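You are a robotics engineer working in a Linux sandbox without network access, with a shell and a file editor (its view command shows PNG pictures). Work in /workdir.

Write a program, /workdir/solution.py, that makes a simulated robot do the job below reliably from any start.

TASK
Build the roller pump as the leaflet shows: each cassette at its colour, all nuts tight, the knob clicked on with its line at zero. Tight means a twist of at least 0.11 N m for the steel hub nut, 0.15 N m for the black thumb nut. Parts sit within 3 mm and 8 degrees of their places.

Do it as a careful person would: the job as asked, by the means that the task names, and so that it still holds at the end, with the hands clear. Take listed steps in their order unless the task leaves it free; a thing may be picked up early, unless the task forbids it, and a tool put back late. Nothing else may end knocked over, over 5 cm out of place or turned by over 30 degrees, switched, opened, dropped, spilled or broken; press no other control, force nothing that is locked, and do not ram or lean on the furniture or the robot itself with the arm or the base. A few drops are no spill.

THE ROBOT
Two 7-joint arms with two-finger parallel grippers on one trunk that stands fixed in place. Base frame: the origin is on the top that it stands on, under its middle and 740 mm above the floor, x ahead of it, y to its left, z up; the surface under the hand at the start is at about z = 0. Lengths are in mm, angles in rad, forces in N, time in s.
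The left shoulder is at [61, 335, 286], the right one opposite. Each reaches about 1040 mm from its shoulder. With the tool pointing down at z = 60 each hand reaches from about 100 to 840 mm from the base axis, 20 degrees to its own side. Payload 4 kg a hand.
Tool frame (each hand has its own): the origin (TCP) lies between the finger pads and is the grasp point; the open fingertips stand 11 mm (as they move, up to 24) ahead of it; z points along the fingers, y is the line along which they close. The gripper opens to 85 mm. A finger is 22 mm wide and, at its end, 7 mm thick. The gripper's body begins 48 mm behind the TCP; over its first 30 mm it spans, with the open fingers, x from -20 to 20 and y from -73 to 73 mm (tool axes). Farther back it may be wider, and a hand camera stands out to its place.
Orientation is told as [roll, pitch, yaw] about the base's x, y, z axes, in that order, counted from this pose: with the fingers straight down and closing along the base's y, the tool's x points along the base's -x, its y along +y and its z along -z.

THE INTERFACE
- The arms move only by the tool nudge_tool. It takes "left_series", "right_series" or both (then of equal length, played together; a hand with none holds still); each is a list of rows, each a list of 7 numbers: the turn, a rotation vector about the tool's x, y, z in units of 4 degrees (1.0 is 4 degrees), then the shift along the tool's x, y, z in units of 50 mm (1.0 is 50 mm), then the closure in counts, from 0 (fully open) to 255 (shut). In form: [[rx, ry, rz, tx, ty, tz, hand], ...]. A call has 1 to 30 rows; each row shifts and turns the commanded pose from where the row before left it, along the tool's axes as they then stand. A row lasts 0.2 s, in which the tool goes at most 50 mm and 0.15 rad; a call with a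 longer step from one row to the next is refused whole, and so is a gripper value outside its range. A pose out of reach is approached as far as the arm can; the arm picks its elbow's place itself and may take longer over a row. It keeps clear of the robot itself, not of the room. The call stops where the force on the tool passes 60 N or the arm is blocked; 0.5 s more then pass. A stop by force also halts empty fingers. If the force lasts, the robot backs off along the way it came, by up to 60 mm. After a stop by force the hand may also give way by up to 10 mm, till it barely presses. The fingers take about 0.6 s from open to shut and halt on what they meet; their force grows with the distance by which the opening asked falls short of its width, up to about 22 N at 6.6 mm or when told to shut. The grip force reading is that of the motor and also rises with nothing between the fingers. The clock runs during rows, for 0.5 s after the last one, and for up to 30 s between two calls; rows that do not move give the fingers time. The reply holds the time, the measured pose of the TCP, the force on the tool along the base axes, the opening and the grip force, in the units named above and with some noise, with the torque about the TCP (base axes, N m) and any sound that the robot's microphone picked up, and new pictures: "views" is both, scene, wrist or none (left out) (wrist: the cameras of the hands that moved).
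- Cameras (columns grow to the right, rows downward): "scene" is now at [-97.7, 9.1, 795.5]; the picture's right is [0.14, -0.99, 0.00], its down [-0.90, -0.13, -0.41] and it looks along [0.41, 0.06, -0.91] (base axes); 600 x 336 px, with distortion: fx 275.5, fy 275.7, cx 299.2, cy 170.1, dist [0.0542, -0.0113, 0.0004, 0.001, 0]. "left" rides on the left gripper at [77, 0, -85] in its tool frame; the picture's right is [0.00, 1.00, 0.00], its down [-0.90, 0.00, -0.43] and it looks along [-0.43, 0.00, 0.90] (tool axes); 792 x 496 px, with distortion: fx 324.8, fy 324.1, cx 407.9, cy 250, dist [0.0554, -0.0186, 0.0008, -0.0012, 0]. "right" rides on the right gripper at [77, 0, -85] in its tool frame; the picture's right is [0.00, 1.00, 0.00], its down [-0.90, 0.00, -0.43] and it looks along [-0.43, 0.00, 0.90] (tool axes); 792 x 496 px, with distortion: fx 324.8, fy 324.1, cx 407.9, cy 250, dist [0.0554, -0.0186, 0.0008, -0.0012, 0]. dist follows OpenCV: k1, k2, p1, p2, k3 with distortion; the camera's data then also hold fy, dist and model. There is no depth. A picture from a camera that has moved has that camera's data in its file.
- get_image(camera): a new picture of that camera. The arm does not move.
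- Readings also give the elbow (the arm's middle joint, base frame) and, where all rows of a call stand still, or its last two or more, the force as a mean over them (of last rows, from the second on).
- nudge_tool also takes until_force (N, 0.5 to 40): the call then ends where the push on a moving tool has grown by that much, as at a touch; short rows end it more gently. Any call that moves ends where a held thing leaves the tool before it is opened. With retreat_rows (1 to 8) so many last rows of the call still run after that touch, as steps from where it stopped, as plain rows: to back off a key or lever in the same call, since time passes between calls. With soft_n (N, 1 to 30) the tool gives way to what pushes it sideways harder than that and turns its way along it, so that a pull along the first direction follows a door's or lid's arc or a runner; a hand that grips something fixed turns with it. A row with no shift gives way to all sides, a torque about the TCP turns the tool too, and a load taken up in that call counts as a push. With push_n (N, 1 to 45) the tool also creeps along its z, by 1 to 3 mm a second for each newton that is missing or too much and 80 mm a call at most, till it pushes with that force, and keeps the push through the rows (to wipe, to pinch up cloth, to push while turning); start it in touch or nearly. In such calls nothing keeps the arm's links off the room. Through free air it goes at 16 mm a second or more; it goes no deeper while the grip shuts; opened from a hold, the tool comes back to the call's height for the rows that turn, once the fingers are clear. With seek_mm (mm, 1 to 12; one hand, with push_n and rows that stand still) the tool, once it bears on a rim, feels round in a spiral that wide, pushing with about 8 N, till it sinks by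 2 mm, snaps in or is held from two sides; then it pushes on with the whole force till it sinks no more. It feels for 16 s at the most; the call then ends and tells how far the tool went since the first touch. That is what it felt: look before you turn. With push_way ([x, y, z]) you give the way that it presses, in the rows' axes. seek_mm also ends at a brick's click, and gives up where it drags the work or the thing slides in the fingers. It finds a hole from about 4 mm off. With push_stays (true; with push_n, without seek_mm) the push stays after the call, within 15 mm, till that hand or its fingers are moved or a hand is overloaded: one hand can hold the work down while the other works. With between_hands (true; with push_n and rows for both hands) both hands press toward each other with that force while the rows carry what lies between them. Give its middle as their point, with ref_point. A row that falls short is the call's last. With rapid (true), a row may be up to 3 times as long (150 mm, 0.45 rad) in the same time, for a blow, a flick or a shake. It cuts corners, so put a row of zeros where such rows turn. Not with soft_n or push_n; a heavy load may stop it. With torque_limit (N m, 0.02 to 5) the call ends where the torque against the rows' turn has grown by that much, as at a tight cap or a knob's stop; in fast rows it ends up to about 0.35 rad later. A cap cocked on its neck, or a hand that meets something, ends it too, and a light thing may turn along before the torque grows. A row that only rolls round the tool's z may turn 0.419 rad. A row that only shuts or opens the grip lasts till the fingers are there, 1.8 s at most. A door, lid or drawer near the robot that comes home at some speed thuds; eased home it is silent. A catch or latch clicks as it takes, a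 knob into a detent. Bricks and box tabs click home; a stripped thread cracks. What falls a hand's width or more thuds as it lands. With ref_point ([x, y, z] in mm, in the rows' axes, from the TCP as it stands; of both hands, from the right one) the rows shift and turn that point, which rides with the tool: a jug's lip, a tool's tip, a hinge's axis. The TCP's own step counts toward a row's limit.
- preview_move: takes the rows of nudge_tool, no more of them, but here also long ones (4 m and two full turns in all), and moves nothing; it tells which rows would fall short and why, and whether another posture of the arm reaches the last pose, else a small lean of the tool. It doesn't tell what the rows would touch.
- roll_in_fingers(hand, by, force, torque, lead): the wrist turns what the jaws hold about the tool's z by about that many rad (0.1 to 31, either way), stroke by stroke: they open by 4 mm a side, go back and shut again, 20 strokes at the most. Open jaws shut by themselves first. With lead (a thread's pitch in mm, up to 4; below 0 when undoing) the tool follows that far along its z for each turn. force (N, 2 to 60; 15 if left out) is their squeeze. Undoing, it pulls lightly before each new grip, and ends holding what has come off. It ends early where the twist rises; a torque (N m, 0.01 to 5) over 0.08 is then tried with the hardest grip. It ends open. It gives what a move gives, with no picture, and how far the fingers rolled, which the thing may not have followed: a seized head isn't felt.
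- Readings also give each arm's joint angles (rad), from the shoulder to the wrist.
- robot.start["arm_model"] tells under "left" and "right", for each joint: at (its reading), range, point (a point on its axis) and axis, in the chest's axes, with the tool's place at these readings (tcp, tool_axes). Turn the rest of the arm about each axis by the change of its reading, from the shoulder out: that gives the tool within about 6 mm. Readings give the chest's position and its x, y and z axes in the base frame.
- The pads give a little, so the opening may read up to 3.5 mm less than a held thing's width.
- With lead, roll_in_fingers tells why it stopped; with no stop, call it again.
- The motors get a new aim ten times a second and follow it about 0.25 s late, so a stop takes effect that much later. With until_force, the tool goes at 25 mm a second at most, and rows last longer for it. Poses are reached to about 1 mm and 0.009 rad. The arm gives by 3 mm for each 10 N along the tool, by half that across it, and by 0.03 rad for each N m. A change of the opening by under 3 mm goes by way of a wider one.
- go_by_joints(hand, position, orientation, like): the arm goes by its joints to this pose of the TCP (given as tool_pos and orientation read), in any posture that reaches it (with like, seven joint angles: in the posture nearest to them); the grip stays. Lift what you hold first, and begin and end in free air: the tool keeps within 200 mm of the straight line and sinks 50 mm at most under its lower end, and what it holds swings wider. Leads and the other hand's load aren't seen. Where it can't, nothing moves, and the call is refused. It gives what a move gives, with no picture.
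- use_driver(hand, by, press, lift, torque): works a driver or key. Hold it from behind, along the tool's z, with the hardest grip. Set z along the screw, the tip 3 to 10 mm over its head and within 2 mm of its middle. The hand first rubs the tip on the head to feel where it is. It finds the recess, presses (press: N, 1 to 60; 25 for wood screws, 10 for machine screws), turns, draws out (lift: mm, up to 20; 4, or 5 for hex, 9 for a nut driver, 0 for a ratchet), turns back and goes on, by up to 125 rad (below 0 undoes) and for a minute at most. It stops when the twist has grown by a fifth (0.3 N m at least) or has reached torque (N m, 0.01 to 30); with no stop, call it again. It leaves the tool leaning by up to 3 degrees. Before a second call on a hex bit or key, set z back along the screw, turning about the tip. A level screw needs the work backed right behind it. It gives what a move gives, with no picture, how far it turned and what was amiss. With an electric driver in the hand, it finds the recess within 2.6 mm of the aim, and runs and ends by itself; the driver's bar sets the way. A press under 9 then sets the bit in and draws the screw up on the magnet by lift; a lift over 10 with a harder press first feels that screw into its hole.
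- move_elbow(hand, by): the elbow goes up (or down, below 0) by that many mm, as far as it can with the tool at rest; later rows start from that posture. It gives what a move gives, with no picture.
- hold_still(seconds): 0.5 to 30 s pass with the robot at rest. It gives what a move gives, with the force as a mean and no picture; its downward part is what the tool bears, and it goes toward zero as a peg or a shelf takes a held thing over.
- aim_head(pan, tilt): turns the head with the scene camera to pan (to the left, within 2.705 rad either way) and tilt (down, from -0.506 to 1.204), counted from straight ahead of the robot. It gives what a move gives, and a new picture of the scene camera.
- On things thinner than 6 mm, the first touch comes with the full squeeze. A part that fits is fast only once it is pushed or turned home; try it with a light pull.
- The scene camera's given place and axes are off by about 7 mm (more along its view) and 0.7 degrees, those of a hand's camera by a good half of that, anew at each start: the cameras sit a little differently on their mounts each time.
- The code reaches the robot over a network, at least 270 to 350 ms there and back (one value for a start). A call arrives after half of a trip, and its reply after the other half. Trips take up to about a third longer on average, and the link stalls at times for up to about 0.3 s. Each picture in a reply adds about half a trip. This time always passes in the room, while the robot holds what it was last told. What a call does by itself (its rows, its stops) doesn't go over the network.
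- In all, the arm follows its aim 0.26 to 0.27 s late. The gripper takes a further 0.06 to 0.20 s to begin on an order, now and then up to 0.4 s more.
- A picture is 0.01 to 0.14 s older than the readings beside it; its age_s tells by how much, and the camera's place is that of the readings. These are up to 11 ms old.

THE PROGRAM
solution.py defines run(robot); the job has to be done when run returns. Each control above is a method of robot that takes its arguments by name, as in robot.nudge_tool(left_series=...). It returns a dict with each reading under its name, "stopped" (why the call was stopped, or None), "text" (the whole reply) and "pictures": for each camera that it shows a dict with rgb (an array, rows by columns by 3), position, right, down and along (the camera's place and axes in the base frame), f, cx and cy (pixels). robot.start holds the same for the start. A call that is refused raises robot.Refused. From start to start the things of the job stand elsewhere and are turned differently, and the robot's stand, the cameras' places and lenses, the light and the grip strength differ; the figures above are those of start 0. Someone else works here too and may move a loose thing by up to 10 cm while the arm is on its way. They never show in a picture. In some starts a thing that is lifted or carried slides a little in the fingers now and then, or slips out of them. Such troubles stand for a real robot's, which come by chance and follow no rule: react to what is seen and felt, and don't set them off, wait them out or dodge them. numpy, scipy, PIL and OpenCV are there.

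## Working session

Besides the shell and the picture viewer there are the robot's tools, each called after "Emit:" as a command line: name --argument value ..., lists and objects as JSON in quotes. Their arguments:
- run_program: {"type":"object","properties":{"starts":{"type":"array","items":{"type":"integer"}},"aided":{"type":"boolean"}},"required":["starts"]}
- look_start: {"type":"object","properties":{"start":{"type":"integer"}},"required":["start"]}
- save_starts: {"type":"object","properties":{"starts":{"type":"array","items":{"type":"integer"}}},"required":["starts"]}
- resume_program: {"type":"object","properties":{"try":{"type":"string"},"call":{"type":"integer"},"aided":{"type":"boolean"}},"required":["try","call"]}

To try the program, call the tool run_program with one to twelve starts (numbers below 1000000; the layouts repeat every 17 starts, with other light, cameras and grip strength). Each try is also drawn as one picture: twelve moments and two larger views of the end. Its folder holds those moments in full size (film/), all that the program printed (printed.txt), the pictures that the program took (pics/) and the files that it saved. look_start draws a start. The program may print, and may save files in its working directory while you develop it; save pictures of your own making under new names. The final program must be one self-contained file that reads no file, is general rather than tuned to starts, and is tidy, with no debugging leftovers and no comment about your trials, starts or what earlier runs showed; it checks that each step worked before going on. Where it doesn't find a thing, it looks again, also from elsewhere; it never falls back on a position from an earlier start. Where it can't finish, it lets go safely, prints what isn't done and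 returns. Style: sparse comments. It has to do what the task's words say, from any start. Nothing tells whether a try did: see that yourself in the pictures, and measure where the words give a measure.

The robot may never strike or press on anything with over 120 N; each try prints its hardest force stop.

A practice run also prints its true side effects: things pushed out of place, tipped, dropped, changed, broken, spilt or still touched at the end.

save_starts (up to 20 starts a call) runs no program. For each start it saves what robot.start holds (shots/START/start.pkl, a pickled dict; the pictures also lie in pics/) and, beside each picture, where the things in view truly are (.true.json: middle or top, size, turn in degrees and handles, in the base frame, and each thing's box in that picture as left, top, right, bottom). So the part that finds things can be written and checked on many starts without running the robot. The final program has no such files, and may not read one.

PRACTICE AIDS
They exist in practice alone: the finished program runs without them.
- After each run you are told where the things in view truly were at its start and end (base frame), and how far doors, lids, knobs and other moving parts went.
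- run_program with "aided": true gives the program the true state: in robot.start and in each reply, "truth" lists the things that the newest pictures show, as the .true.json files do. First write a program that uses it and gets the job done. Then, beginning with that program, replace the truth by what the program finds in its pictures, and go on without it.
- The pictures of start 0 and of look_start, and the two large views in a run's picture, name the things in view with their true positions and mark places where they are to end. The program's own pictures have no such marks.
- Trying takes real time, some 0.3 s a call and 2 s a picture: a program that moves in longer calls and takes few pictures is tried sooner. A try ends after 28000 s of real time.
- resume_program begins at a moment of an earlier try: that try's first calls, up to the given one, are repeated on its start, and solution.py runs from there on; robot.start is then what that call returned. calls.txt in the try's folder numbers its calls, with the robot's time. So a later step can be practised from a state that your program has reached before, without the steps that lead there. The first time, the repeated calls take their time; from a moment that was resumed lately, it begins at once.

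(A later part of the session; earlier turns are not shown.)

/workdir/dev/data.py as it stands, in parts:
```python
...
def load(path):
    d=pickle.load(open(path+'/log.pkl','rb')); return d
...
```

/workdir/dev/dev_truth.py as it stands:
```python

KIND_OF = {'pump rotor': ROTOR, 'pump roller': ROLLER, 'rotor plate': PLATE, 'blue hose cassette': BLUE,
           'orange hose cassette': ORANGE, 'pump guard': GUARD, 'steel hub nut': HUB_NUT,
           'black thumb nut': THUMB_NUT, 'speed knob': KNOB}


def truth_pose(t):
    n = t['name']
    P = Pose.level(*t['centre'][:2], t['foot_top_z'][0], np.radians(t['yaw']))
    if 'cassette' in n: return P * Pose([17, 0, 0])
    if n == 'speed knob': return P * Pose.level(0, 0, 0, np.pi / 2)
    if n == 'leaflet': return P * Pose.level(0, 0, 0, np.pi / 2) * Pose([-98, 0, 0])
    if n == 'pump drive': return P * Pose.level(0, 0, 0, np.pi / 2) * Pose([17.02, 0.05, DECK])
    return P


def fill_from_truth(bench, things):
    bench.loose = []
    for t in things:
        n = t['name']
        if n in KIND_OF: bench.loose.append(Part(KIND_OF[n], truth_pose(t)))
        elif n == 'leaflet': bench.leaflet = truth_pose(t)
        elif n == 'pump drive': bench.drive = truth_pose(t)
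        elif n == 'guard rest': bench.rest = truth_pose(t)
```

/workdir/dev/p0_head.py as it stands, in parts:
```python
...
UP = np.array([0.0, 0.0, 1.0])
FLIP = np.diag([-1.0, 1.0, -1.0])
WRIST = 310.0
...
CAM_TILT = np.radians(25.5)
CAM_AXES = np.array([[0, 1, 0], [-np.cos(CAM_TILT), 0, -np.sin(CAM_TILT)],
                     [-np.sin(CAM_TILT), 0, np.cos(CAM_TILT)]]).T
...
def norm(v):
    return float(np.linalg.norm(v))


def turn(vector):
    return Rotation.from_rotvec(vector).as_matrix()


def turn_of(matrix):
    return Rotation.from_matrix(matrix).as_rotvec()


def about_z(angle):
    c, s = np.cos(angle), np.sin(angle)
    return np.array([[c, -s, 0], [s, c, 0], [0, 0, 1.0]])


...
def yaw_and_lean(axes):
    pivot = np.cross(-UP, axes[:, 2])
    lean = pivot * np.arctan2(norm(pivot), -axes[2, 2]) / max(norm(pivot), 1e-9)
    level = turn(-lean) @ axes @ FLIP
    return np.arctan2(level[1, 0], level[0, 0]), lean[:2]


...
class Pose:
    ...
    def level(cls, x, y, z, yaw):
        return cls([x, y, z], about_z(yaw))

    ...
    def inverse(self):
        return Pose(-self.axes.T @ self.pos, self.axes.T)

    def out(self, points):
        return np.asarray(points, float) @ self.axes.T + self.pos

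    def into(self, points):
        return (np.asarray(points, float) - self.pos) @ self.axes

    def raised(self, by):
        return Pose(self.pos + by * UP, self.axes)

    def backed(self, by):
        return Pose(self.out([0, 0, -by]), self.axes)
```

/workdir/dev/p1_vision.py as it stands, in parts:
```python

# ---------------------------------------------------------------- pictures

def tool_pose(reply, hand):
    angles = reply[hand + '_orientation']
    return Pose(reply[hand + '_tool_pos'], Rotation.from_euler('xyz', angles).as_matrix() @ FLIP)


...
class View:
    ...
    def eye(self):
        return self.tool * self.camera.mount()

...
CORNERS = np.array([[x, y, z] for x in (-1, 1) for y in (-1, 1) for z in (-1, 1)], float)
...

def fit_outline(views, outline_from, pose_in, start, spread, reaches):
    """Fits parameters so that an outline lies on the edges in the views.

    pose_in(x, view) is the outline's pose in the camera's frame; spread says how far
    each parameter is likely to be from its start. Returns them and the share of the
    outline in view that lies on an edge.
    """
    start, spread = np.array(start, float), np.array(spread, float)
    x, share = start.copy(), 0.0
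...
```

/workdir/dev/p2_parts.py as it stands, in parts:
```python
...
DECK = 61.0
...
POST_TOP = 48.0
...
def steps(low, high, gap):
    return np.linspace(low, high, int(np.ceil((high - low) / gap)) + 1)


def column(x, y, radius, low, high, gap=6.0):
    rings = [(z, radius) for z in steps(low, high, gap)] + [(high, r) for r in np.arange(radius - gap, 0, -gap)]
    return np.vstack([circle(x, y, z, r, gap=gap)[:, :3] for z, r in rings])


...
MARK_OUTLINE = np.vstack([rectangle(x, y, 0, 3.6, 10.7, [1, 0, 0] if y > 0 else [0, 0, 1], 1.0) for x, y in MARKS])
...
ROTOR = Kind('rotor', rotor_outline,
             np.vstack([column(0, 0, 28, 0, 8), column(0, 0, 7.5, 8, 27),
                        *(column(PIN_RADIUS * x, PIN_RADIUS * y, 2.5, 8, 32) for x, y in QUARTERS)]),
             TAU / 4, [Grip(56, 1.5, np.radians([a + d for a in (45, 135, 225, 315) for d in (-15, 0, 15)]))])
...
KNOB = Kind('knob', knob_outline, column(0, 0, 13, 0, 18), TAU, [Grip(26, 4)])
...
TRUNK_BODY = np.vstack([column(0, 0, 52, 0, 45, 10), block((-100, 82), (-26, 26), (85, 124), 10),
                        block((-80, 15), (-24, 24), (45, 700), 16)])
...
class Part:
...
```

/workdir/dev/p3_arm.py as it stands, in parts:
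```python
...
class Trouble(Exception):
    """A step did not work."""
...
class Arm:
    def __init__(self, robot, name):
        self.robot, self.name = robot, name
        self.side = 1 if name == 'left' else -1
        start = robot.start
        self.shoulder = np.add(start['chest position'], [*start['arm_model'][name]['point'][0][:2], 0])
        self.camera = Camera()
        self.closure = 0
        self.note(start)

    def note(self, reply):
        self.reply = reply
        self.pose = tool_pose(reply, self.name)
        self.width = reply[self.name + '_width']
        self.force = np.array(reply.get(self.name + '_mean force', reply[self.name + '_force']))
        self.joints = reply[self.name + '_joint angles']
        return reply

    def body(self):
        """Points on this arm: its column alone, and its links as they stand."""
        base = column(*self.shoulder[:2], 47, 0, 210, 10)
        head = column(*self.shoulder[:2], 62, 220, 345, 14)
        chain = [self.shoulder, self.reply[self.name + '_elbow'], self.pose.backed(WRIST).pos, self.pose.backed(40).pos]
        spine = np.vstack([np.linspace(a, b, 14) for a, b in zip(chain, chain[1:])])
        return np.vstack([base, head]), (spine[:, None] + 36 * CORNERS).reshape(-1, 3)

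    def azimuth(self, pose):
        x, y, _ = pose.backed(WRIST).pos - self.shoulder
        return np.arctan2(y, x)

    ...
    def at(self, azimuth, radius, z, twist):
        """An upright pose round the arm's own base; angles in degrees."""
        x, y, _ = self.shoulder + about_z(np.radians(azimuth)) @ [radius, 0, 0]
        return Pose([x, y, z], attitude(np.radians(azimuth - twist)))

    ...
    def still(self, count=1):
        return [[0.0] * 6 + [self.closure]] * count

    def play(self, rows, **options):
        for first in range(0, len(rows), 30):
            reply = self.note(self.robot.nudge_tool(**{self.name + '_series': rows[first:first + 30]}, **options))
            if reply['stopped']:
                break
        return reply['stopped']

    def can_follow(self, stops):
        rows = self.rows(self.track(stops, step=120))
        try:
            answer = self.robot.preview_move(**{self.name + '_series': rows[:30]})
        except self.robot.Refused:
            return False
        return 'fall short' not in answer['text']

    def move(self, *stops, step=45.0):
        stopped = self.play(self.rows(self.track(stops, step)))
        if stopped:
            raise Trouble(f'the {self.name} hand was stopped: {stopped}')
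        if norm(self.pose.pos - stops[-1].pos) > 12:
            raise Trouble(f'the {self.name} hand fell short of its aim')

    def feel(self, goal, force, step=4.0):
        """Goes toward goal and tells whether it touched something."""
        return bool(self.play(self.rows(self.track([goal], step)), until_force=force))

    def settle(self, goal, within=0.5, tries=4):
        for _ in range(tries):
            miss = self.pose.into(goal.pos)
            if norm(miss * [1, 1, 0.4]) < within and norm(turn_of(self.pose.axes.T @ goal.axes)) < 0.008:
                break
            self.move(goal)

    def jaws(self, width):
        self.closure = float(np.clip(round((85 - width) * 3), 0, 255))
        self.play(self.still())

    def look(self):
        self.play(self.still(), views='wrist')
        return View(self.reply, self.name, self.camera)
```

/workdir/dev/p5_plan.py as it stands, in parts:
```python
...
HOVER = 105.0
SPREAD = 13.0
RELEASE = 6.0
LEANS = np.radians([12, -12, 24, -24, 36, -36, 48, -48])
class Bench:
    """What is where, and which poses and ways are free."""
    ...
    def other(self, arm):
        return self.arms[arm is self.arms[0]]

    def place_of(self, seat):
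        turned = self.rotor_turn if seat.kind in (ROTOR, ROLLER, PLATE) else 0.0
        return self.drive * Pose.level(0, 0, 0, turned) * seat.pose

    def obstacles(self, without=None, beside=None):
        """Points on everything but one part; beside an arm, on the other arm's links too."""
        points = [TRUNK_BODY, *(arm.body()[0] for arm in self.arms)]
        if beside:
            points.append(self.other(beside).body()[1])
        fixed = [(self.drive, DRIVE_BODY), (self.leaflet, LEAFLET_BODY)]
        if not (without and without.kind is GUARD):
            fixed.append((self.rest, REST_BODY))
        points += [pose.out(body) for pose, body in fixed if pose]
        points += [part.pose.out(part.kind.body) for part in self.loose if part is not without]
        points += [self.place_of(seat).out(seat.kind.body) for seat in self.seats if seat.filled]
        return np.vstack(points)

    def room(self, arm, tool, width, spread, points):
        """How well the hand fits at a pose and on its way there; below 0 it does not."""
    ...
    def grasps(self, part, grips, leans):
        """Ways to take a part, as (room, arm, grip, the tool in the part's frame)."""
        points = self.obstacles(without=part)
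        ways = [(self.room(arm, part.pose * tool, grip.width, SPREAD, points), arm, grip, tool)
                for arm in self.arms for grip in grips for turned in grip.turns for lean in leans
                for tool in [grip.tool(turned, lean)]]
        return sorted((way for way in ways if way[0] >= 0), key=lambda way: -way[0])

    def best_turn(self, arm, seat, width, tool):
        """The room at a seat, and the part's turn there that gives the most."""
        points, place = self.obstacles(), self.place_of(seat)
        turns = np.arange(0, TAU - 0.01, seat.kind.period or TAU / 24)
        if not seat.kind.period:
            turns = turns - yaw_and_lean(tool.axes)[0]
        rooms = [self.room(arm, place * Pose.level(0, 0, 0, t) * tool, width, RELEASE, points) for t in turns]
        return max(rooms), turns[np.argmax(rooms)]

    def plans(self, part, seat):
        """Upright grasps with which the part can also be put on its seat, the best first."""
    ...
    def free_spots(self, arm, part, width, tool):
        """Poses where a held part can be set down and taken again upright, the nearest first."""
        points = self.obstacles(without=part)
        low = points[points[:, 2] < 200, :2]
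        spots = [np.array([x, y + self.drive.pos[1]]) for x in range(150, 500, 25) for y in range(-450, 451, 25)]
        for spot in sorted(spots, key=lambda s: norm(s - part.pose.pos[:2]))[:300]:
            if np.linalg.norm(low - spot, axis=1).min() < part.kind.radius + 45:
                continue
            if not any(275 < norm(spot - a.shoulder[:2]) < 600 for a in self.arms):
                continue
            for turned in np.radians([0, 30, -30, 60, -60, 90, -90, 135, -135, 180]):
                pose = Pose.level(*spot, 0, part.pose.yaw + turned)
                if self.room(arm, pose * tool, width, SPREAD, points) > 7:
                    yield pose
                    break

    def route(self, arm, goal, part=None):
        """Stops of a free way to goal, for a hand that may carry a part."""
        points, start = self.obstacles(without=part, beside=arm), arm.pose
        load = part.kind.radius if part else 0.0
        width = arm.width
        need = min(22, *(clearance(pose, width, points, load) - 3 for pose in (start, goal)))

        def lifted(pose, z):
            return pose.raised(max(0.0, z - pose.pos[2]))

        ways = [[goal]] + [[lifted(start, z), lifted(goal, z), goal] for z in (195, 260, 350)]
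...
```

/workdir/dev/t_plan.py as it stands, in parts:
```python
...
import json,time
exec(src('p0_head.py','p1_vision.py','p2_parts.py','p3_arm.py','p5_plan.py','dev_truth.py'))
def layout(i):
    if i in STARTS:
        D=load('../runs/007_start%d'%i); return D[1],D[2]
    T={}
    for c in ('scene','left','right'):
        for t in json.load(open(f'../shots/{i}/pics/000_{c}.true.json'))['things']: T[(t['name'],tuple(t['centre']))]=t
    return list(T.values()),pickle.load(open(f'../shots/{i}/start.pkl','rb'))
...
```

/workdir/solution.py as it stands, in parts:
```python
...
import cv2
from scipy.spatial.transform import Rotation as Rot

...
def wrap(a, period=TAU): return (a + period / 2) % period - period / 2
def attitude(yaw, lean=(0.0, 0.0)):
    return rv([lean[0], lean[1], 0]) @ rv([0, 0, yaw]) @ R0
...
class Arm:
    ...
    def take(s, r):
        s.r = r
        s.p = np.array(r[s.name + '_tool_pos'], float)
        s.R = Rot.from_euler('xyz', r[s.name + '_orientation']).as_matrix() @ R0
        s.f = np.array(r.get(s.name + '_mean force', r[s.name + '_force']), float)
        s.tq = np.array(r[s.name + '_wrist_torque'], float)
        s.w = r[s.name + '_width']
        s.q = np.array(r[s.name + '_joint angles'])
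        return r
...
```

```bash
cd /workdir/dev; python - <<'E'
s=open('p3_arm.py').read()
a=s.index('    def body(self):'); b=s.index('    def azimuth')
s=s[:a]+s[b:]
s=s.replace('''        self.closure = 0
        self.note(start)
''','''        self.closure = 0
        self.note(start)
        self.parking = self.at(0, 470, 400, 150)
        self.column = np.vstack([column(*self.shoulder[:2], 47, 0, 210, 10), column(*self.shoulder[:2], 62, 220, 345, 14)])
        chain = [self.shoulder, self.shoulder + [105, 0, 408], self.parking.backed(WRIST).pos, self.parking.pos]
        spine = np.vstack([np.linspace(a, b, 16) for a, b in zip(chain, chain[1:])])
        self.parked_links = (spine[:, None] + 36 * CORNERS).reshape(-1, 3)
''')
s=s.replace('''    def jaws(self, width):
        self.closure = float(np.clip(round((85 - width) * 3), 0, 255))
        self.play(self.still())
''','''    def aim_jaws(self, width):
        self.closure = float(np.clip(round((85 - width) * 3), 0, 255))

    def jaws(self, width):
        self.aim_jaws(width)
        self.play(self.still())

    def lift_elbow(self):
        """Brings an elbow that has swung out back over the line from shoulder to wrist."""
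        offset = np.subtract(self.reply[self.name + '_elbow'], self.shoulder)
        if abs((about_z(-self.azimuth(self.pose)) @ offset)[1]) > 110:
            self.note(self.robot.move_elbow(hand=self.name, by=100))
''')
open('p3_arm.py','w').write(s)
s=open('p5_plan.py').read()
s=s.replace('''    def obstacles(self, without=None, beside=None):
        """Points on everything but one part; beside an arm, on the other arm's links too."""
        points = [TRUNK_BODY, *(arm.body()[0] for arm in self.arms)]
        if beside:
            points.append(self.other(beside).body()[1])
''','''    def obstacles(self, arm, without=None):
        """Points on everything that this arm must keep off, but for one part."""
        points = [TRUNK_BODY, arm.column, self.other(arm).column, self.other(arm).parked_links]
''')
s=s.replace('''        points = self.obstacles(without=part)
        ways = [(self.room(arm, part.pose * tool, grip.width, SPREAD, points), arm, grip, tool)
                for arm in self.arms for grip in grips for turned in grip.turns for lean in leans
                for tool in [grip.tool(turned, lean)]]
''','''        ways = []
        for arm in self.arms:
            points = self.obstacles(arm, part)
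            for grip in grips:
                for tool in (grip.tool(turned, lean) for turned in grip.turns for lean in leans):
                    ways.append((self.room(arm, part.pose * tool, grip.width, SPREAD, points), arm, grip, tool))
''')
s=s.replace("points, place = self.obstacles(), self.place_of(seat)","points, place = self.obstacles(arm), self.place_of(seat)")
s=s.replace("        points = self.obstacles(without=part)\n        low","        points = self.obstacles(arm, part)\n        low")
s=s.replace("self.obstacles(without=part, beside=arm), arm.pose","self.obstacles(arm, part), arm.pose")
open('p5_plan.py','w').write(s)
E
cat > p6_job.py <<'E'

# ---------------------------------------------------------------- the job

def fit_level(views, outline, pose, spread=3.0, reaches=(5, 3, 2, 1.5)):
    """Shifts and turns a level pose until the outline lies on the edges; also gives the share that does."""
    def moved(x):
        return pose * Pose.level(x[0], x[1], 0, x[2])
    x, share = fit_outline(views, outline, lambda x, view: view.eye.inverse() * moved(x),
                           np.zeros(3), [spread, spread, spread / 30], reaches)
    return moved(x), share


def fit_held(view, kind, held, spread, reaches=(5, 3, 2, 1.5)):
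    """The same for a pose in the tool frame: shifts, a swing between the pads, a turn about its own axis."""
    def moved(x):
        return Pose(held.pos + x[:3], turn([0, x[3], 0]) @ held.axes @ about_z(x[4]))
    x, share = fit_outline([view], kind.outline, lambda x, view: view.camera.mount().inverse() * moved(x),
                           np.zeros(5), spread, reaches)
    return moved(x), share


class Job:
    def __init__(self, robot):
        self.robot = robot
        self.arms = [Arm(robot, 'left'), Arm(robot, 'right')]
        self.bench = Bench(self.arms)

    def go(self, arm, goal, part=None):
        self.park(self.bench.other(arm))
        arm.move(*self.bench.route(arm, goal, part), step=35 if part else 45)
        arm.lift_elbow()

    def park(self, arm):
        if norm(arm.pose.pos - arm.parking.pos) > 15:
            arm.aim_jaws(85)
            arm.move(*self.bench.route(arm, arm.parking))
            arm.lift_elbow()

    def calibrate(self, arm, far_views):
        """Finds the camera's error on its mount from the drive's marks, seen from three sides."""
        bench, views = self.bench, []
        middle = Pose(bench.drive.out([-2, 0, 0]), attitude(0))
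        for twist in np.radians([250, 160, 70]):
            axes = attitude(arm.azimuth(middle) - twist)
            self.go(arm, Pose(middle.pos - axes @ [-40, 0, 92], axes))
            views.append(arm.look())
        x = np.zeros(9)

        def pose_in(x, view):
            return (view.tool * arm.camera.mount(x[:6])).inverse() * bench.drive * Pose.level(x[6], x[7], 0, x[8])

        for some, reaches in ((views, [16, 14, 8, 4, 2, 2]), (views + far_views, [5, 3, 2, 2])):
            x, share = fit_outline(some, lambda eye: MARK_OUTLINE, pose_in, x, [6] * 3 + [0.02] * 3 + [5, 5, 0.03], reaches)
        arm.camera.error = x[:6]
        bench.drive = bench.drive * Pose.level(x[6], x[7], 0, x[8])
        dbg('calibrated', arm.name, x, share, bench.drive.pos)  #D

    def pick(self, arm, part, grip, tool):
        """Takes a part; gives its pose in the tool frame."""
        kind = part.kind
        arm.aim_jaws(grip.width + SPREAD)
        self.go(arm, (part.pose * tool).backed(HOVER))
        views = [arm.look()]
        part.pose, share = fit_level(views, kind.outline, part.pose)
        dbg('hover', part.pose.pos, np.degrees(part.pose.yaw), share)  #D
        if share < 0.5:
            raise Trouble(f'the {kind.name} is not where it was')
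        low = kind.height - grip.tips + 9
        arm.move((part.pose * tool).backed(low))
        views.append(arm.look())
        part.pose, share = fit_level(views[1:], kind.outline, part.pose)
        dbg('low', part.pose.pos, np.degrees(part.pose.yaw), share)  #D
        if share < 0.5:
            raise Trouble(f'the {kind.name} is not where it was')
        goal = part.pose * tool
        if arm.feel(goal, 6, step=5):
            raise Trouble(f'the fingers met something at the {kind.name}')
        dbg('down', arm.pose.into(goal.pos))  #D
        arm.settle(goal, 0.8, 2)
        arm.jaws(0)
        view = arm.look()
        held = view.tool.inverse() * part.pose
        dbg('shut', arm.width, held.pos, arm.force)  #D
        if abs(arm.width - grip.width) > 3:
            raise Trouble(f'the {kind.name} was not gripped')
        held, share = fit_held(view, kind, held, [1.5, 1.5, 0.1, 0.002, 0.05])
        dbg('held', held.pos, share)  #D
        arm.move(arm.pose.raised(12), arm.pose.raised(12).backed(HOVER - 12), step=25)
        return held

    def bring_out(self, part):
        """Takes a part with a leaning hand and sets it down where an upright one can take it."""
        bench = self.bench
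        ways = bench.grasps(part, part.kind.grips, [0.0, *LEANS])
        ways.sort(key=lambda w: 6 * norm(yaw_and_lean(w[3].axes)[1]) - w[0] + 3 * (w[2] is not part.kind.grips[0])
                  + norm(part.pose.pos - w[1].shoulder) / 150)
        for _, arm, grip, tool in ways[:25]:
            goal = part.pose * tool
            spot = next(bench.free_spots(arm, part, grip.width, tool), None)
            if spot is None:
                continue
            self.park(bench.other(arm))
            ok = arm.can_follow([*bench.route(arm, goal.backed(HOVER)), goal])
            dbg('way', arm.name, _, grip.width, np.degrees(yaw_and_lean(goal.axes)[1]), np.degrees(arm.twist(goal)), spot.pos, ok)  #D
            if ok:
                held = self.pick(arm, part, grip, tool)
                self.set_down(arm, part, held, spot)
                return
        raise Trouble(f'no hand can take the {part.kind.name}')

    def set_down(self, arm, part, held, spot):
        goal, width = spot * held.inverse(), arm.width
        self.go(arm, goal.raised(8).backed(60), part)
        arm.move(goal.raised(8))
        arm.feel(goal.raised(-4), 3, step=2.5)
        dbg('set down', arm.pose.pos - goal.pos)  #D
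        part.pose = Pose.level(*(arm.pose * held).pos[:2], 0, spot.yaw)
        arm.jaws(width + SPREAD)
        arm.move(arm.pose.backed(HOVER))

    def find_drive(self, view):
        bench = self.bench
        pose, share = fit_level([view], lambda eye: MARK_OUTLINE, bench.drive, 1.5)
        dbg('drive', (bench.drive.inverse() * pose).pos, np.degrees(pose.yaw), share)  #D
        bench.drive = pose
        if bench.seats[0].filled and not bench.steps[2][0].filled:
            place = bench.place_of(bench.seats[0])
            pose, share = fit_level([view], ROTOR.outline, place, 1.0)
            dbg('rotor', (bench.drive.inverse() * pose).pos, np.degrees((bench.drive.inverse() * pose).yaw), share)  #D
            bench.rotor_turn = (bench.drive.inverse() * pose).yaw

    def place(self, arm, part, held, seat):
        bench, kind, width = self.bench, part.kind, arm.width
        turned = Pose.level(0, 0, 0, bench.best_turn(arm, seat, width, held.inverse())[1])
        self.go(arm, (bench.place_of(seat) * turned * held.inverse()).raised(max(seat.entry, POST_TOP - seat.pose.pos[2]) + 25), part)
        view = arm.look()
        now, share = fit_held(view, kind, held, [2, 1, 2, 0.05, 0.05])
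        dbg('in hand', now.pos - held.pos, turn_of(now.axes @ held.axes.T), share)  #D
        now, share = fit_held(view, kind, held, [2, 1, 0.1, 0.002, 0.05])
        dbg('in hand, z kept', now.pos - held.pos, share)  #D
        held = now
        self.find_drive(view)
        goal = bench.place_of(seat) * turned * held.inverse()
        arm.move(goal.raised(seat.entry + 12))
        dbg('above', arm.pose.pos - goal.pos)  #D
        arm.move(goal.raised(seat.entry + 3))
        dbg('above', arm.pose.pos - goal.pos)  #D
        arm.settle(goal.raised(seat.entry + 3))
        arm.look()  #D
        dbg('settled', arm.pose.pos - goal.pos, turn_of(arm.pose.axes @ goal.axes.T))  #D
        touched = arm.feel(goal.raised(-3), 4, step=3)
        dbg('felt', touched, arm.pose.pos - goal.pos, arm.force)  #D
        for _ in range(2):
            if arm.pose.pos[2] - goal.pos[2] < 1.5 or seat.torque:
                break
            arm.play(arm.still(2), push_n=20 if kind is KNOB else 9, seek_mm=3)
            dbg('sought', arm.pose.pos - goal.pos, arm.force)  #D
        if seat.torque:
            self.screw(arm, seat, goal)
        else:
            arm.play(arm.still(8), push_n=20 if kind is KNOB else 8)
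            dbg('pushed', arm.pose.pos - goal.pos, arm.force)  #D
            arm.look()  #D
            arm.jaws(width + RELEASE)
        arm.move(goal.raised(90))
        arm.look()
        seat.filled = True
        bench.loose.remove(part)

    def screw(self, arm, seat, goal):
        arm.look()  #D
        arm.play([[0, 0, 3, 0, 0, 0, arm.closure]] * 8, push_n=4)
        dbg('started', arm.pose.pos - goal.pos, arm.force)  #D
        for _ in range(8):
            arm.note(self.robot.roll_in_fingers(hand=arm.name, by=12.5, force=15, torque=seat.torque, lead=1.0))
            arm.aim_jaws(arm.width)
            dbg('rolled', arm.pose.pos - goal.pos, arm.force, arm.width)  #D
            stopped = arm.reply['stopped']
            arm.look()  #D
            if stopped:
                break

    def mount(self, seat):
        bench = self.bench
        for _ in range(4):
            options = [(plan, part) for part in bench.loose if part.kind is seat.kind for plan in bench.plans(part, seat)[:3]]
            for (_, arm, grip, tool), part in sorted(options, key=lambda option: -option[0][0]):
                goal = part.pose * tool
                self.park(bench.other(arm))
                ok = arm.can_follow([*bench.route(arm, goal.backed(HOVER)), goal])
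                dbg('plan', seat.kind.name, part.pose.pos, arm.name, _, np.degrees(arm.twist(goal)), ok)  #D
                if ok:
                    self.place(arm, part, self.pick(arm, part, grip, tool), seat)
                    return
            self.bring_out(next(part for part in bench.loose if part.kind is seat.kind))
        raise Trouble(f'the {seat.kind.name} is not in place')

E
cat > dev_tail.py <<'E'

import pickle, time, traceback
np.set_printoptions(precision=2, suppress=True, linewidth=200)
LOG, STATE = [], dict(calls=0, t=0.0, tag='')
KINDS = {k.name: k for k in KIND_OF.values()}


def dbg(*a):
    STATE['tag'] = str(a[0])
    print('[%d %.0f]' % (STATE['calls'], STATE['t']), *(('%.2f' % x) if isinstance(x, (float, np.floating)) else x for x in a), flush=True)


class Recorder:
    def __init__(self, robot):
        self._r, self.start, self.Refused = robot, robot.start, robot.Refused

    def __getattr__(self, name):
        def call(**kw):
            STATE['calls'] += 1
            r = getattr(self._r, name)(**kw)
            STATE['t'] = r.get('t', STATE['t'])
            odd = [l for l in r['text'].split('\n') if not l.startswith(('t:', 'left_', 'right_', 'chest', 'head', 'left joints', 'right joints', 'every row')) and 'picture' not in l[:30]]
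            if odd: print('   <%d %s>' % (STATE['calls'], name), ' | '.join(odd)[:600], flush=True)
            keep = {k: v for k, v in r.items() if k != 'text'}
            if r.get('pictures'):
                keep['pictures'] = {h: {**p, 'rgb': cv2.imencode('.jpg', p['rgb'], [1, 97, cv2.IMWRITE_JPEG_SAMPLING_FACTOR, cv2.IMWRITE_JPEG_SAMPLING_FACTOR_444])[1]} for h, p in r['pictures'].items()}
            LOG.append((STATE['calls'], name, kw, keep))
            return r
        return call


def pk(p): return None if p is None else (p.pos, p.axes)
def up(p): return None if p is None else Pose(*p)


def snapshot(job):
    b = job.bench
    return dict(calls=STATE['calls'], cams=[(a.camera.error, a.camera.biases, a.closure) for a in job.arms], drive=pk(b.drive),
                leaflet=pk(b.leaflet), rest=pk(b.rest), turn=b.rotor_turn, filled=[s.filled for s in b.seats],
                loose=[(p.kind.name, pk(p.pose)) for p in b.loose])


def restore(job, s):
    b = job.bench
    STATE['calls'] = s['calls']
    for a, (e, bi, c) in zip(job.arms, s['cams']): a.camera.error, a.camera.biases, a.closure = e, bi, c
    b.drive, b.leaflet, b.rest, b.rotor_turn = up(s['drive']), up(s['leaflet']), up(s['rest']), s['turn']
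    for seat, f in zip(b.seats, s['filled']): seat.filled = f
    b.loose = [Part(KINDS[n], up(p)) for n, p in s['loose']]


SNAPS = []


def checkpoint(job, name):
    SNAPS.append((name, snapshot(job)))
    dbg('CHECKPOINT', name)


def truth_survey(job):
    things = {}
    def note(r):
        for t in r['truth']: things[(t['name'], tuple(t['centre']))] = t
    note(job.robot.start)
    for a in job.arms:
        if a.pose.pos[2] < 315: a.move(Pose([a.pose.pos[0] - 20, a.pose.pos[1], 325], a.pose.axes))
    far = {}
    for a, poses in zip(job.arms, ([(-10, 420, 30), (-60, 270, 180), (0, 290, 180)], [(-10, 400, 30), (-45, 290, 180), (10, 290, 180), (60, 270, 180)])):
        for az, r, tw in poses:
            a.move(a.at(az, r, 315, tw)); far.setdefault(a.name, []).append(a.look()); note(a.reply)
    fill_from_truth(job.bench, things.values())
    for a in job.arms[::-1]: job.calibrate(a, far[a.name])


def run(robot):
    robot = Recorder(robot)
    try:
        experiment(robot)
    except Exception:
        traceback.print_exc()
        print(traceback.format_exc())
    pickle.dump((LOG, SNAPS), open('log.pkl', 'wb'))

E
cat > x1.py <<'E'
def experiment(robot):
    job = Job(robot)
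    truth_survey(job)
    b = job.bench
    a = job.arms[0]
    # leaning views and touches for the height of the marks
    mid = b.drive.out([-2, 0, 0])
    for lean in ((0.45, 0), (-0.45, 0), (0, -0.4)):
        axes = attitude(a.azimuth(Pose(mid, attitude(0))) - np.radians(100), lean)
        job.go(a, Pose(mid - axes @ [-40, 0, 120], axes)); a.look(); dbg('leaning view')
    a.jaws(0)
    for spot in (b.drive.out([-60, 30, 0]), b.drive.out([-130, 100, -DECK])):
        P = Pose(spot + 24 * UP, attitude(-np.pi))
        job.go(a, P.raised(70)); a.move(P.raised(6)); a.feel(P.raised(-5), 2.5, 1.0); a.play(a.still(3)); dbg('touch', a.pose.pos, a.force, a.width)
        a.move(P.raised(70))
    checkpoint(job, 'surveyed')
    for i, seat in enumerate(b.seats):
        job.mount(seat)
        checkpoint(job, 'seat %d' % i)
E
cat > build.sh <<'E'
#!/bin/bash
# build.sh experiment.py  -> dev solution
cd /workdir/dev
cat $(ls p[0-9]_*.py) dev_truth.py dev_tail.py $1 > ../solution.py
python -m pyflakes ../solution.py 2>/dev/null; python -c "import ast;ast.parse(open('/workdir/solution.py').read())"
E
chmod +x build.sh; ./build.sh x1.py
cat > mock.py <<'E'
"""Kinematic dry run of solution.py with blind fits."""
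import sys,pickle,numpy as np,time
from data import *
G={}; exec(open('/workdir/solution.py').read(),G); globals().update({k:v for k,v in G.items() if k in('Pose','turn','FLIP','Rotation','tool_pose','norm','CAM_AXES','wrap','yaw_and_lean')})
from t_plan import layout
i=int(sys.argv[1]); T,S=layout(i); S=dict(S); S['truth']=T
class Robot:
    class Refused(Exception): pass
    start=S
    def __init__(s):
        s.P={h:tool_pose(S,h) for h in('left','right')}; s.w={h:85. for h in s.P}; s.t=0; s.q={h:S[h+'_joint angles'][6] for h in s.P}
    def az(s,h):
        p=s.P[h].backed(310).pos-[60,330*(1 if h=='left' else -1),0]; return np.arctan2(p[1],p[0])
    def reply(s,pics=()):
        r=dict(stopped=None,text='',t=s.t,truth=T,pictures={})
        for h,P in s.P.items():
            r.update({h+'_tool_pos':P.pos.tolist(),h+'_orientation':Rotation.from_matrix(P.axes@FLIP).as_euler('xyz').tolist(),h+'_width':s.w[h],h+'_force':[0,0,0],h+'_wrist_torque':[0,0,0],h+'_joint angles':[0]*6+[s.q[h]],h+'_elbow':[60,330*(1 if h=='left' else -1),700]})
        for h in pics:
            A=s.P[h].axes@CAM_AXES; r['pictures'][h]={**S['pictures'][h],'right':A[:,0],'down':A[:,1],'along':A[:,2]}
        return r
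    def nudge_tool(s,views=None,**kw):
        hs=[]
        for h in s.P:
            rows=kw.get(h+'_series')
            if not rows: continue
            hs.append(h); assert len(rows)<=30
            for r in rows:
                v=np.radians(4)*np.array(r[:3]); d=50*np.array(r[3:6]); assert norm(d)<=50 and (norm(v)<=.15 or not any(r[:2]+r[3:6])),r
                t0=s.az(h)-yaw_and_lean(s.P[h].axes)[0]
                s.P[h]=s.P[h]*Pose(d,turn(v)); s.t+=.2; s.w[h]=85-r[6]/3 if r[6]<255 else Robot.hold
                s.q[h]+=(1 if h=='left' else -1)*wrap(s.az(h)-yaw_and_lean(s.P[h].axes)[0]-t0)
                if abs(s.q[h])>3.3: print('TWIST',h,s.q[h])
        s.t+=.85
        return s.reply(hs if views else ())
    def preview_move(s,**kw): return dict(text='every row is in reach')
    def roll_in_fingers(s,hand,**kw): s.w[hand]=32; return {**s.reply(),'stopped':'tight'}
    def move_elbow(s,**kw): return s.reply()
    hold=0
G['fit_outline']=lambda V,o,p,start,sp,re:(np.array(start,float),1.0)
pick=G['Job'].pick
def p2(self,arm,part,grip,tool): Robot.hold=grip.width; return pick(self,arm,part,grip,tool)
G['Job'].pick=p2
import os; os.chdir('/tmp'); t0=time.time(); G['run'](Robot()); print('cpu',time.time()-t0)
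E
python mock.py 0 | grep -v -E "above|settled|felt|hand|low|hover|down|shut|held|drive|pushed|rotor \[" | head -80
```

```text
   <1 nudge_tool> 
   <2 nudge_tool> 
   <3 nudge_tool> 
   <4 nudge_tool> 
   <5 nudge_tool> 
   <6 nudge_tool> 
   <7 nudge_tool> 
   <8 nudge_tool> 
   <9 nudge_tool> 
   <10 nudge_tool> 
   <11 nudge_tool> 
   <12 nudge_tool> 
   <13 nudge_tool> 
   <14 nudge_tool> 
   <15 nudge_tool> 
   <16 nudge_tool> 
   <17 nudge_tool> 
   <18 nudge_tool> 
   <19 nudge_tool> 
   <20 nudge_tool> 
   <21 nudge_tool> 
[21 46] calibrated right [0. 0. 0. 0. 0. 0. 0. 0. 0.] 1.00 [340.02   0.05  61.  ]
   <22 nudge_tool> 
   <23 nudge_tool> 
   <24 nudge_tool> 
   <25 nudge_tool> 
   <26 nudge_tool> 
   <27 nudge_tool> 
   <28 nudge_tool> 
[28 65] calibrated left [0. 0. 0. 0. 0. 0. 0. 0. 0.] 1.00 [340.02   0.05  61.  ]
   <29 nudge_tool> 
   <30 nudge_tool> 
[30 68] leaning view
   <31 nudge_tool> 
   <32 nudge_tool> 
[32 71] leaning view
   <33 nudge_tool> 
   <34 nudge_tool> 
[34 74] leaning view
   <35 nudge_tool> 
   <36 nudge_tool> 
   <37 nudge_tool> 
   <38 nudge_tool> 
   <39 nudge_tool> 
[39 83] touch [280.02  30.05  80.  ] [0 0 0] 0
   <40 nudge_tool> 
   <41 nudge_tool> 
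   <42 nudge_tool> 
   <43 nudge_tool> 
   <44 nudge_tool> 
[44 92] touch [210.02 100.05  19.  ] [0 0 0] 0
   <45 nudge_tool> 
[45 93] CHECKPOINT surveyed
   <47 nudge_tool> 
   <48 nudge_tool> 
   <49 nudge_tool> 
   <50 nudge_tool> 
   <51 nudge_tool> 
   <52 nudge_tool> 
   <53 nudge_tool> 
   <54 nudge_tool> 
   <55 nudge_tool> 
   <56 nudge_tool> 
   <57 nudge_tool> 
   <58 nudge_tool> 
   <59 nudge_tool> 
   <60 nudge_tool> 
   <61 nudge_tool> 
   <62 nudge_tool> 
   <63 nudge_tool> 
   <64 nudge_tool> 
   <65 nudge_tool> 
[65 125] CHECKPOINT seat 0
[66 125] plan roller [329. 203.   0.] left 10.33 178.74 True
   <67 nudge_tool> 
   <68 nudge_tool> 
   <69 nudge_tool> 
   <70 nudge_tool> 
   <71 nudge_tool> 
   <72 nudge_tool> 
```

```bash
cd /workdir/dev; sed -i "s/odd = \[l for l in r\['text'\].split('\\\\n') if not/odd = [l for l in r['text'].split('\\\\n') if l and not/" dev_tail.py; ./build.sh x1.py; for i in 0 13; do python mock.py $i | grep -E "plan|way|CHECK|TWIST|Error|Trouble|cpu|line" ; done; python - <<'E'
from data import *
D=load('../runs/007_start4'); print(D[0][1][2]['text'])
E
```

```text
[45 93] CHECKPOINT surveyed
[46 93] plan rotor [334. 426.   0.] left 14.78 184.33 True
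[65 125] CHECKPOINT seat 0
[66 125] plan roller [329. 203.   0.] left 10.33 178.74 True
[85 153] CHECKPOINT seat 1
[87 156] plan roller [132. 201.   0.] right 8.77 200.29 True
[106 186] CHECKPOINT seat 2
[107 186] plan roller [285. 273.   0.] right 8.08 182.55 True
[126 214] CHECKPOINT seat 3
[128 217] plan roller [223.  76.   0.] left 2.20 125.68 True
[147 248] CHECKPOINT seat 4
[148 248] plan plate [485. 399.   0.] left 12.85 170.24 True
[167 279] CHECKPOINT seat 5
[168 279] plan hub nut [390. 249.   0.] left 14.34 182.22 True
[188 308] CHECKPOINT seat 6
[190 311] plan blue cassette [168.64 -31.35   0.  ] right 13.25 183.06 True
[209 343] CHECKPOINT seat 7
[211 346] plan orange cassette [  96.65 -193.36    0.  ] left 12.42 70.69 True
[230 379] CHECKPOINT seat 8
[232 383] plan guard [ 325. -185.   13.] right 14.75 280.71 True
[251 416] CHECKPOINT seat 9
[252 416] plan thumb nut [ 347. -297.    0.] right 14.79 179.58 True
[272 447] CHECKPOINT seat 10
[273 447] plan thumb nut [ 439. -360.    0.] right 14.33 187.49 True
[293 477] CHECKPOINT seat 11
[295 479] plan knob [507. 288.   0.] left 13.93 130.64 True
[314 508] CHECKPOINT seat 12
cpu 13.01698923110962
[46 95] CHECKPOINT surveyed
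[47 95] plan rotor [274. 153.   0.] left 14.84 202.36 True
[66 126] CHECKPOINT seat 0
[68 129] plan roller [198. 169.   0.] right 9.09 186.56 True
[87 160] CHECKPOINT seat 1
[88 160] plan roller [244. 238.   0.] right 8.45 173.07 True
[107 189] CHECKPOINT seat 2
[108 189] way right 14.97 14.70 [11.54 -3.31] 187.97 [150.   250.05   0.  ] True
[122 207] way right 14.84 14.70 [11.54 -3.31] 188.14 [150.   250.05   0.  ] True
[136 224] way right 14.84 14.70 [11.54 -3.31] 188.14 [150.   250.05   0.  ] True
[150 241] way right 14.84 14.70 [11.54 -3.31] 188.14 [150.   250.05   0.  ] True
  File "<string>", line 1024, in run
  File "<string>", line 1047, in experiment
  File "<string>", line 920, in mount
Trouble: the roller is not in place
cpu 10.91455340385437
t: 19.6
left_tool_pos: [196.4, 95.2, 315.8]
left_orientation: [-0.003, -0.003, 2.095]
left_force: [-0.3, -0.4, -0.3]
left_mean force: [0.28, 0.2, -0.26]
left_wrist_torque: [0.0, -0.01, 0.03]
left_width: 85.5
left_grasp_force: 0.0
left_joint angles: [0.822, -0.072, -0.204, 1.897, -0.012, 1.316, 0.026]
left_elbow: [43.3, 358.5, 705.2]
right_tool_pos: [410.9, -157.6, 318.4]
right_orientation: [0.0, 0.0, 0.0]
right_force: [-0.3, 0.4, -0.2]
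right_mean force: [-0.48, 0.13, 0.09]
right_wrist_torque: [-0.03, 0.06, 0.01]
right_width: 85.2
right_grasp_force: 0.1
right_joint angles: [-0.143, 0.288, -0.789, 1.574, 0.208, 1.365, 2.475]
right_elbow: [175.4, -352.3, 690.7]
left joints allow a turn about the tool's z of: [2.967, -3.142]
chest position: [0.0, -0.0, 285.8]
chest axes: [[1.0, 0.0, 0.0], [0.0, 1.0, 0.0], [0.0, 0.0, 1.0]]
head pan, tilt: [-0.197, 1.201]Traceback (most recent call last):
  File "<string>", line 1024, in run
  File "<string>", line 1047, in experiment
  File "<string>", line 920, in mount
Trouble: the roller is not in place
```

```bash
cd /workdir/dev; python - <<'E'
s=open('p5_plan.py').read()
s=s.replace('''            if not any(275 < norm(spot - a.shoulder[:2]) < 600 for a in self.arms):
                continue
''','''            if not 275 < min(norm(spot - a.shoulder[:2]) for a in self.arms) < 600:
                continue
''')
open('p5_plan.py','w').write(s)
E
./build.sh x1.py; python mock.py 13 | grep -E "plan|way|TWIST|Error|Trouble|cpu|line"
```

```text
[47 95] plan rotor [274. 153.   0.] left 14.84 202.36 True
[68 129] plan roller [198. 169.   0.] right 9.09 186.56 True
[88 160] plan roller [244. 238.   0.] right 8.45 173.07 True
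[108 189] way right 14.97 14.70 [11.54 -3.31] 187.97 [275.   150.05   0.  ] True
[123 211] plan roller [275.   150.05   0.  ] left 10.06 201.03 True
[144 245] way right 9.78 14.70 [ 6.21 23.18] 267.03 [275.   150.05   0.  ] True
[159 275] plan roller [275.   150.05   0.  ] left 10.19 200.03 True
[180 309] plan plate [ 68. 115.   0.] right 12.80 151.00 True
[201 342] plan hub nut [339. 250.   0.] left 14.61 170.97 True
[222 372] plan blue cassette [  69.63 -174.47    0.  ] left 13.61 258.74 True
[242 405] way left 14.92 52 [-23.77   3.34] 204.03 [ 325.   -424.95    0.  ] True
[257 430] plan orange cassette [ 325.   -424.95    0.  ] right 14.79 78.85 True
[278 464] plan guard [ 301. -240.   13.] left 12.57 200.90 True
[298 494] plan thumb nut [ 235. -318.    0.] left 12.57 173.09 True
[320 528] way right 13.91 24 [ 3.76 35.8 ] 181.42 [ 325.   -424.95    0.  ] True
[334 548] plan thumb nut [ 325.   -424.95    0.  ] right 14.83 181.25 True
[355 577] plan knob [277. 290.   0.] right 12.71 131.72 True
cpu 28.94070553779602
```

Emit:
run_program --starts '[0]' --aided true

```text
start 0: the program ran to its end; ended at 275 s after 149 calls; force stops 0; side effects: none; picture: runs/008_start0/film.png
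truly, at the start (base frame, mm): pump rotor middle [334.0, 426.0, 16.0], turned -30.0 degrees; pump roller middle [223.0, 76.0, 9.0], turned -108.0 degrees; pump roller middle [132.0, 201.0, 9.0], turned -133.0 degrees; pump roller middle [329.0, 203.0, 9.0], turned 66.0 degrees; pump roller middle [285.0, 273.0, 9.0], turned -23.0 degrees; rotor plate middle [485.0, 399.0, 7.0], turned 79.0 degrees; blue hose cassette middle [162.0, -47.0, 18.0], turned 67.0 degrees; orange hose cassette middle [81.0, -200.0, 18.0], turned 23.0 degrees; pump guard middle [325.0, -185.0, 16.0], turned -72.0 degrees; steel hub nut middle [390.0, 249.0, 7.0], turned 104.0 degrees; black thumb nut middle [347.0, -297.0, 7.0], turned -173.0 degrees; black thumb nut middle [439.0, -360.0, 7.0], turned -42.0 degrees; speed knob middle [507.0, 288.0, 9.0], turned -46.0 degrees; pump drive middle [323.0, 0.0, 54.0], turned -90.0 degrees; leaflet middle [566.0, -59.0, 133.0], turned -94.0 degrees; guard rest middle [325.0, -185.0, 7.0], turned -72.0 degrees
truly, at the end (base frame, mm): pump rotor middle [340.0, 0.0, 77.0], turned -92.0 degrees; pump roller middle [223.0, 76.0, 9.0], turned -108.0 degrees; pump roller middle [341.0, 21.0, 79.0], turned -105.0 degrees; pump roller middle [361.0, 0.0, 79.0], turned 88.0 degrees; pump roller middle [320.0, 1.0, 79.0], turned -91.0 degrees; rotor plate middle [485.0, 399.0, 7.0], turned 79.0 degrees; blue hose cassette middle [162.0, -47.0, 18.0], turned 67.0 degrees; orange hose cassette middle [81.0, -200.0, 18.0], turned 23.0 degrees; pump guard middle [325.0, -185.0, 16.0], turned -72.0 degrees; steel hub nut middle [390.0, 249.0, 7.0], turned 104.0 degrees; black thumb nut middle [347.0, -297.0, 7.0], turned -173.0 degrees; black thumb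 nut middle [439.0, -360.0, 7.0], turned -42.0 degrees; speed knob middle [507.0, 288.0, 9.0], turned -46.0 degrees; pump drive middle [323.0, 0.0, 54.0], turned -90.0 degrees; guard rest middle [325.0, -185.0, 7.0], turned -72.0 degrees; leaflet middle [566.0, -59.0, 133.0], turned -94.0 degrees
1 27.69] [-0.   -0.   -0.01]
   <112 nudge_tool> stopped in row 11 (right hand): the force on the tool changed by as much as was asked; the commanded pose now lies on the row's line, as far along as the tool got
[112 217] felt True [0.35 0.41 0.99] [-0.7 -0.7  0.3]
[113 219] pushed [0.45 0.41 0.89] [-1.4  -1.98  7.76]
[117 225] CHECKPOINT seat 2
[118 225] plan roller [285. 273.   0.] right 8.09 182.55 True
[120 229] hover [285.03 273.07   0.  ] -23.00 0.94
[122 232] low [285.06 272.65   0.  ] -23.00 0.84
[123 234] down [ 0.78  0.93 -0.33]
[127 238] shut 14.70 [ 0.08  0.09 29.1 ] [ 0.18  0.12 -0.07]
[127 238] held [-0.16  0.34 29.1 ] 0.75
[130 244] in hand [-0.1   0.02  0.03] [ 0.  0. -0.] 0.71
[130 244] in hand, z kept [-0.11  0.02  0.  ] 0.69
[130 244] drive [-0.34  0.02  0.  ] -0.02 1.00
[130 244] rotor [-0.19  0.2   0.  ] -0.55 0.76
[131 246] above [-1.07  0.15 37.6 ]
[132 247] above [ 0.73 -0.25 26.4 ]
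[137 252] settled [ 0.13 -0.45 27.5 ] [0. 0. 0.]
   <138 nudge_tool> stopped in row 11 (right hand): the force on the tool changed by as much as was asked; the commanded pose now lies on the row's line, as far along as the tool got
[138 255] felt True [-0.07  0.15  0.8 ] [-0.3  0.1  0.1]
[139 258] pushed [-0.27  0.35  0.4 ] [-3.15 -1.93  7.91]
[143 263] CHECKPOINT seat 3
[145 267] plan roller [223.  76.   0.] left 2.18 125.68 True
[147 273] hover [222.29  76.35   0.  ] -108.00 0.94
[149 275] low [221.82  76.2    0.  ] -108.00 0.38
Traceback (most recent call last):
  File "solution.py", line 1024, in run
    experiment(robot)
    ~~~~~~~~~~^^^^^^^
  File "solution.py", line 1047, in experiment
    job.mount(seat)
    ~~~~~~~~~^^^^^^
  File "solution.py", line 917, in mount
    self.place(arm, part, self.pick(arm, part, grip, tool), seat)
                          ~~~~~~~~~^^^^^^^^^^^^^^^^^^^^^^^
  File "solution.py", line 798, in pick
    raise Trouble(f'the {kind.name} is not where it was')
<run_path>.Trouble: the roller is not where it was
Traceback (most recent call last):
  File "solution.py", line 1024, in run
    experiment(robot)
    ~~~~~~~~~~^^^^^^^
  File "solution.py", line 1047, in experiment
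    job.mount(seat)
    ~~~~~~~~~^^^^^^
  File "solution.py", line 917, in mount
    self.place(arm, part, self.pick(arm, part, grip, tool), seat)
                          ~~~~~~~~~^^^^^^^^^^^^^^^^^^^^^^^
  File "solution.py", line 798, in pick
    raise Trouble(f'the {kind.name} is not where it was')
<run_path>.Trouble: the roller is not where it was
```

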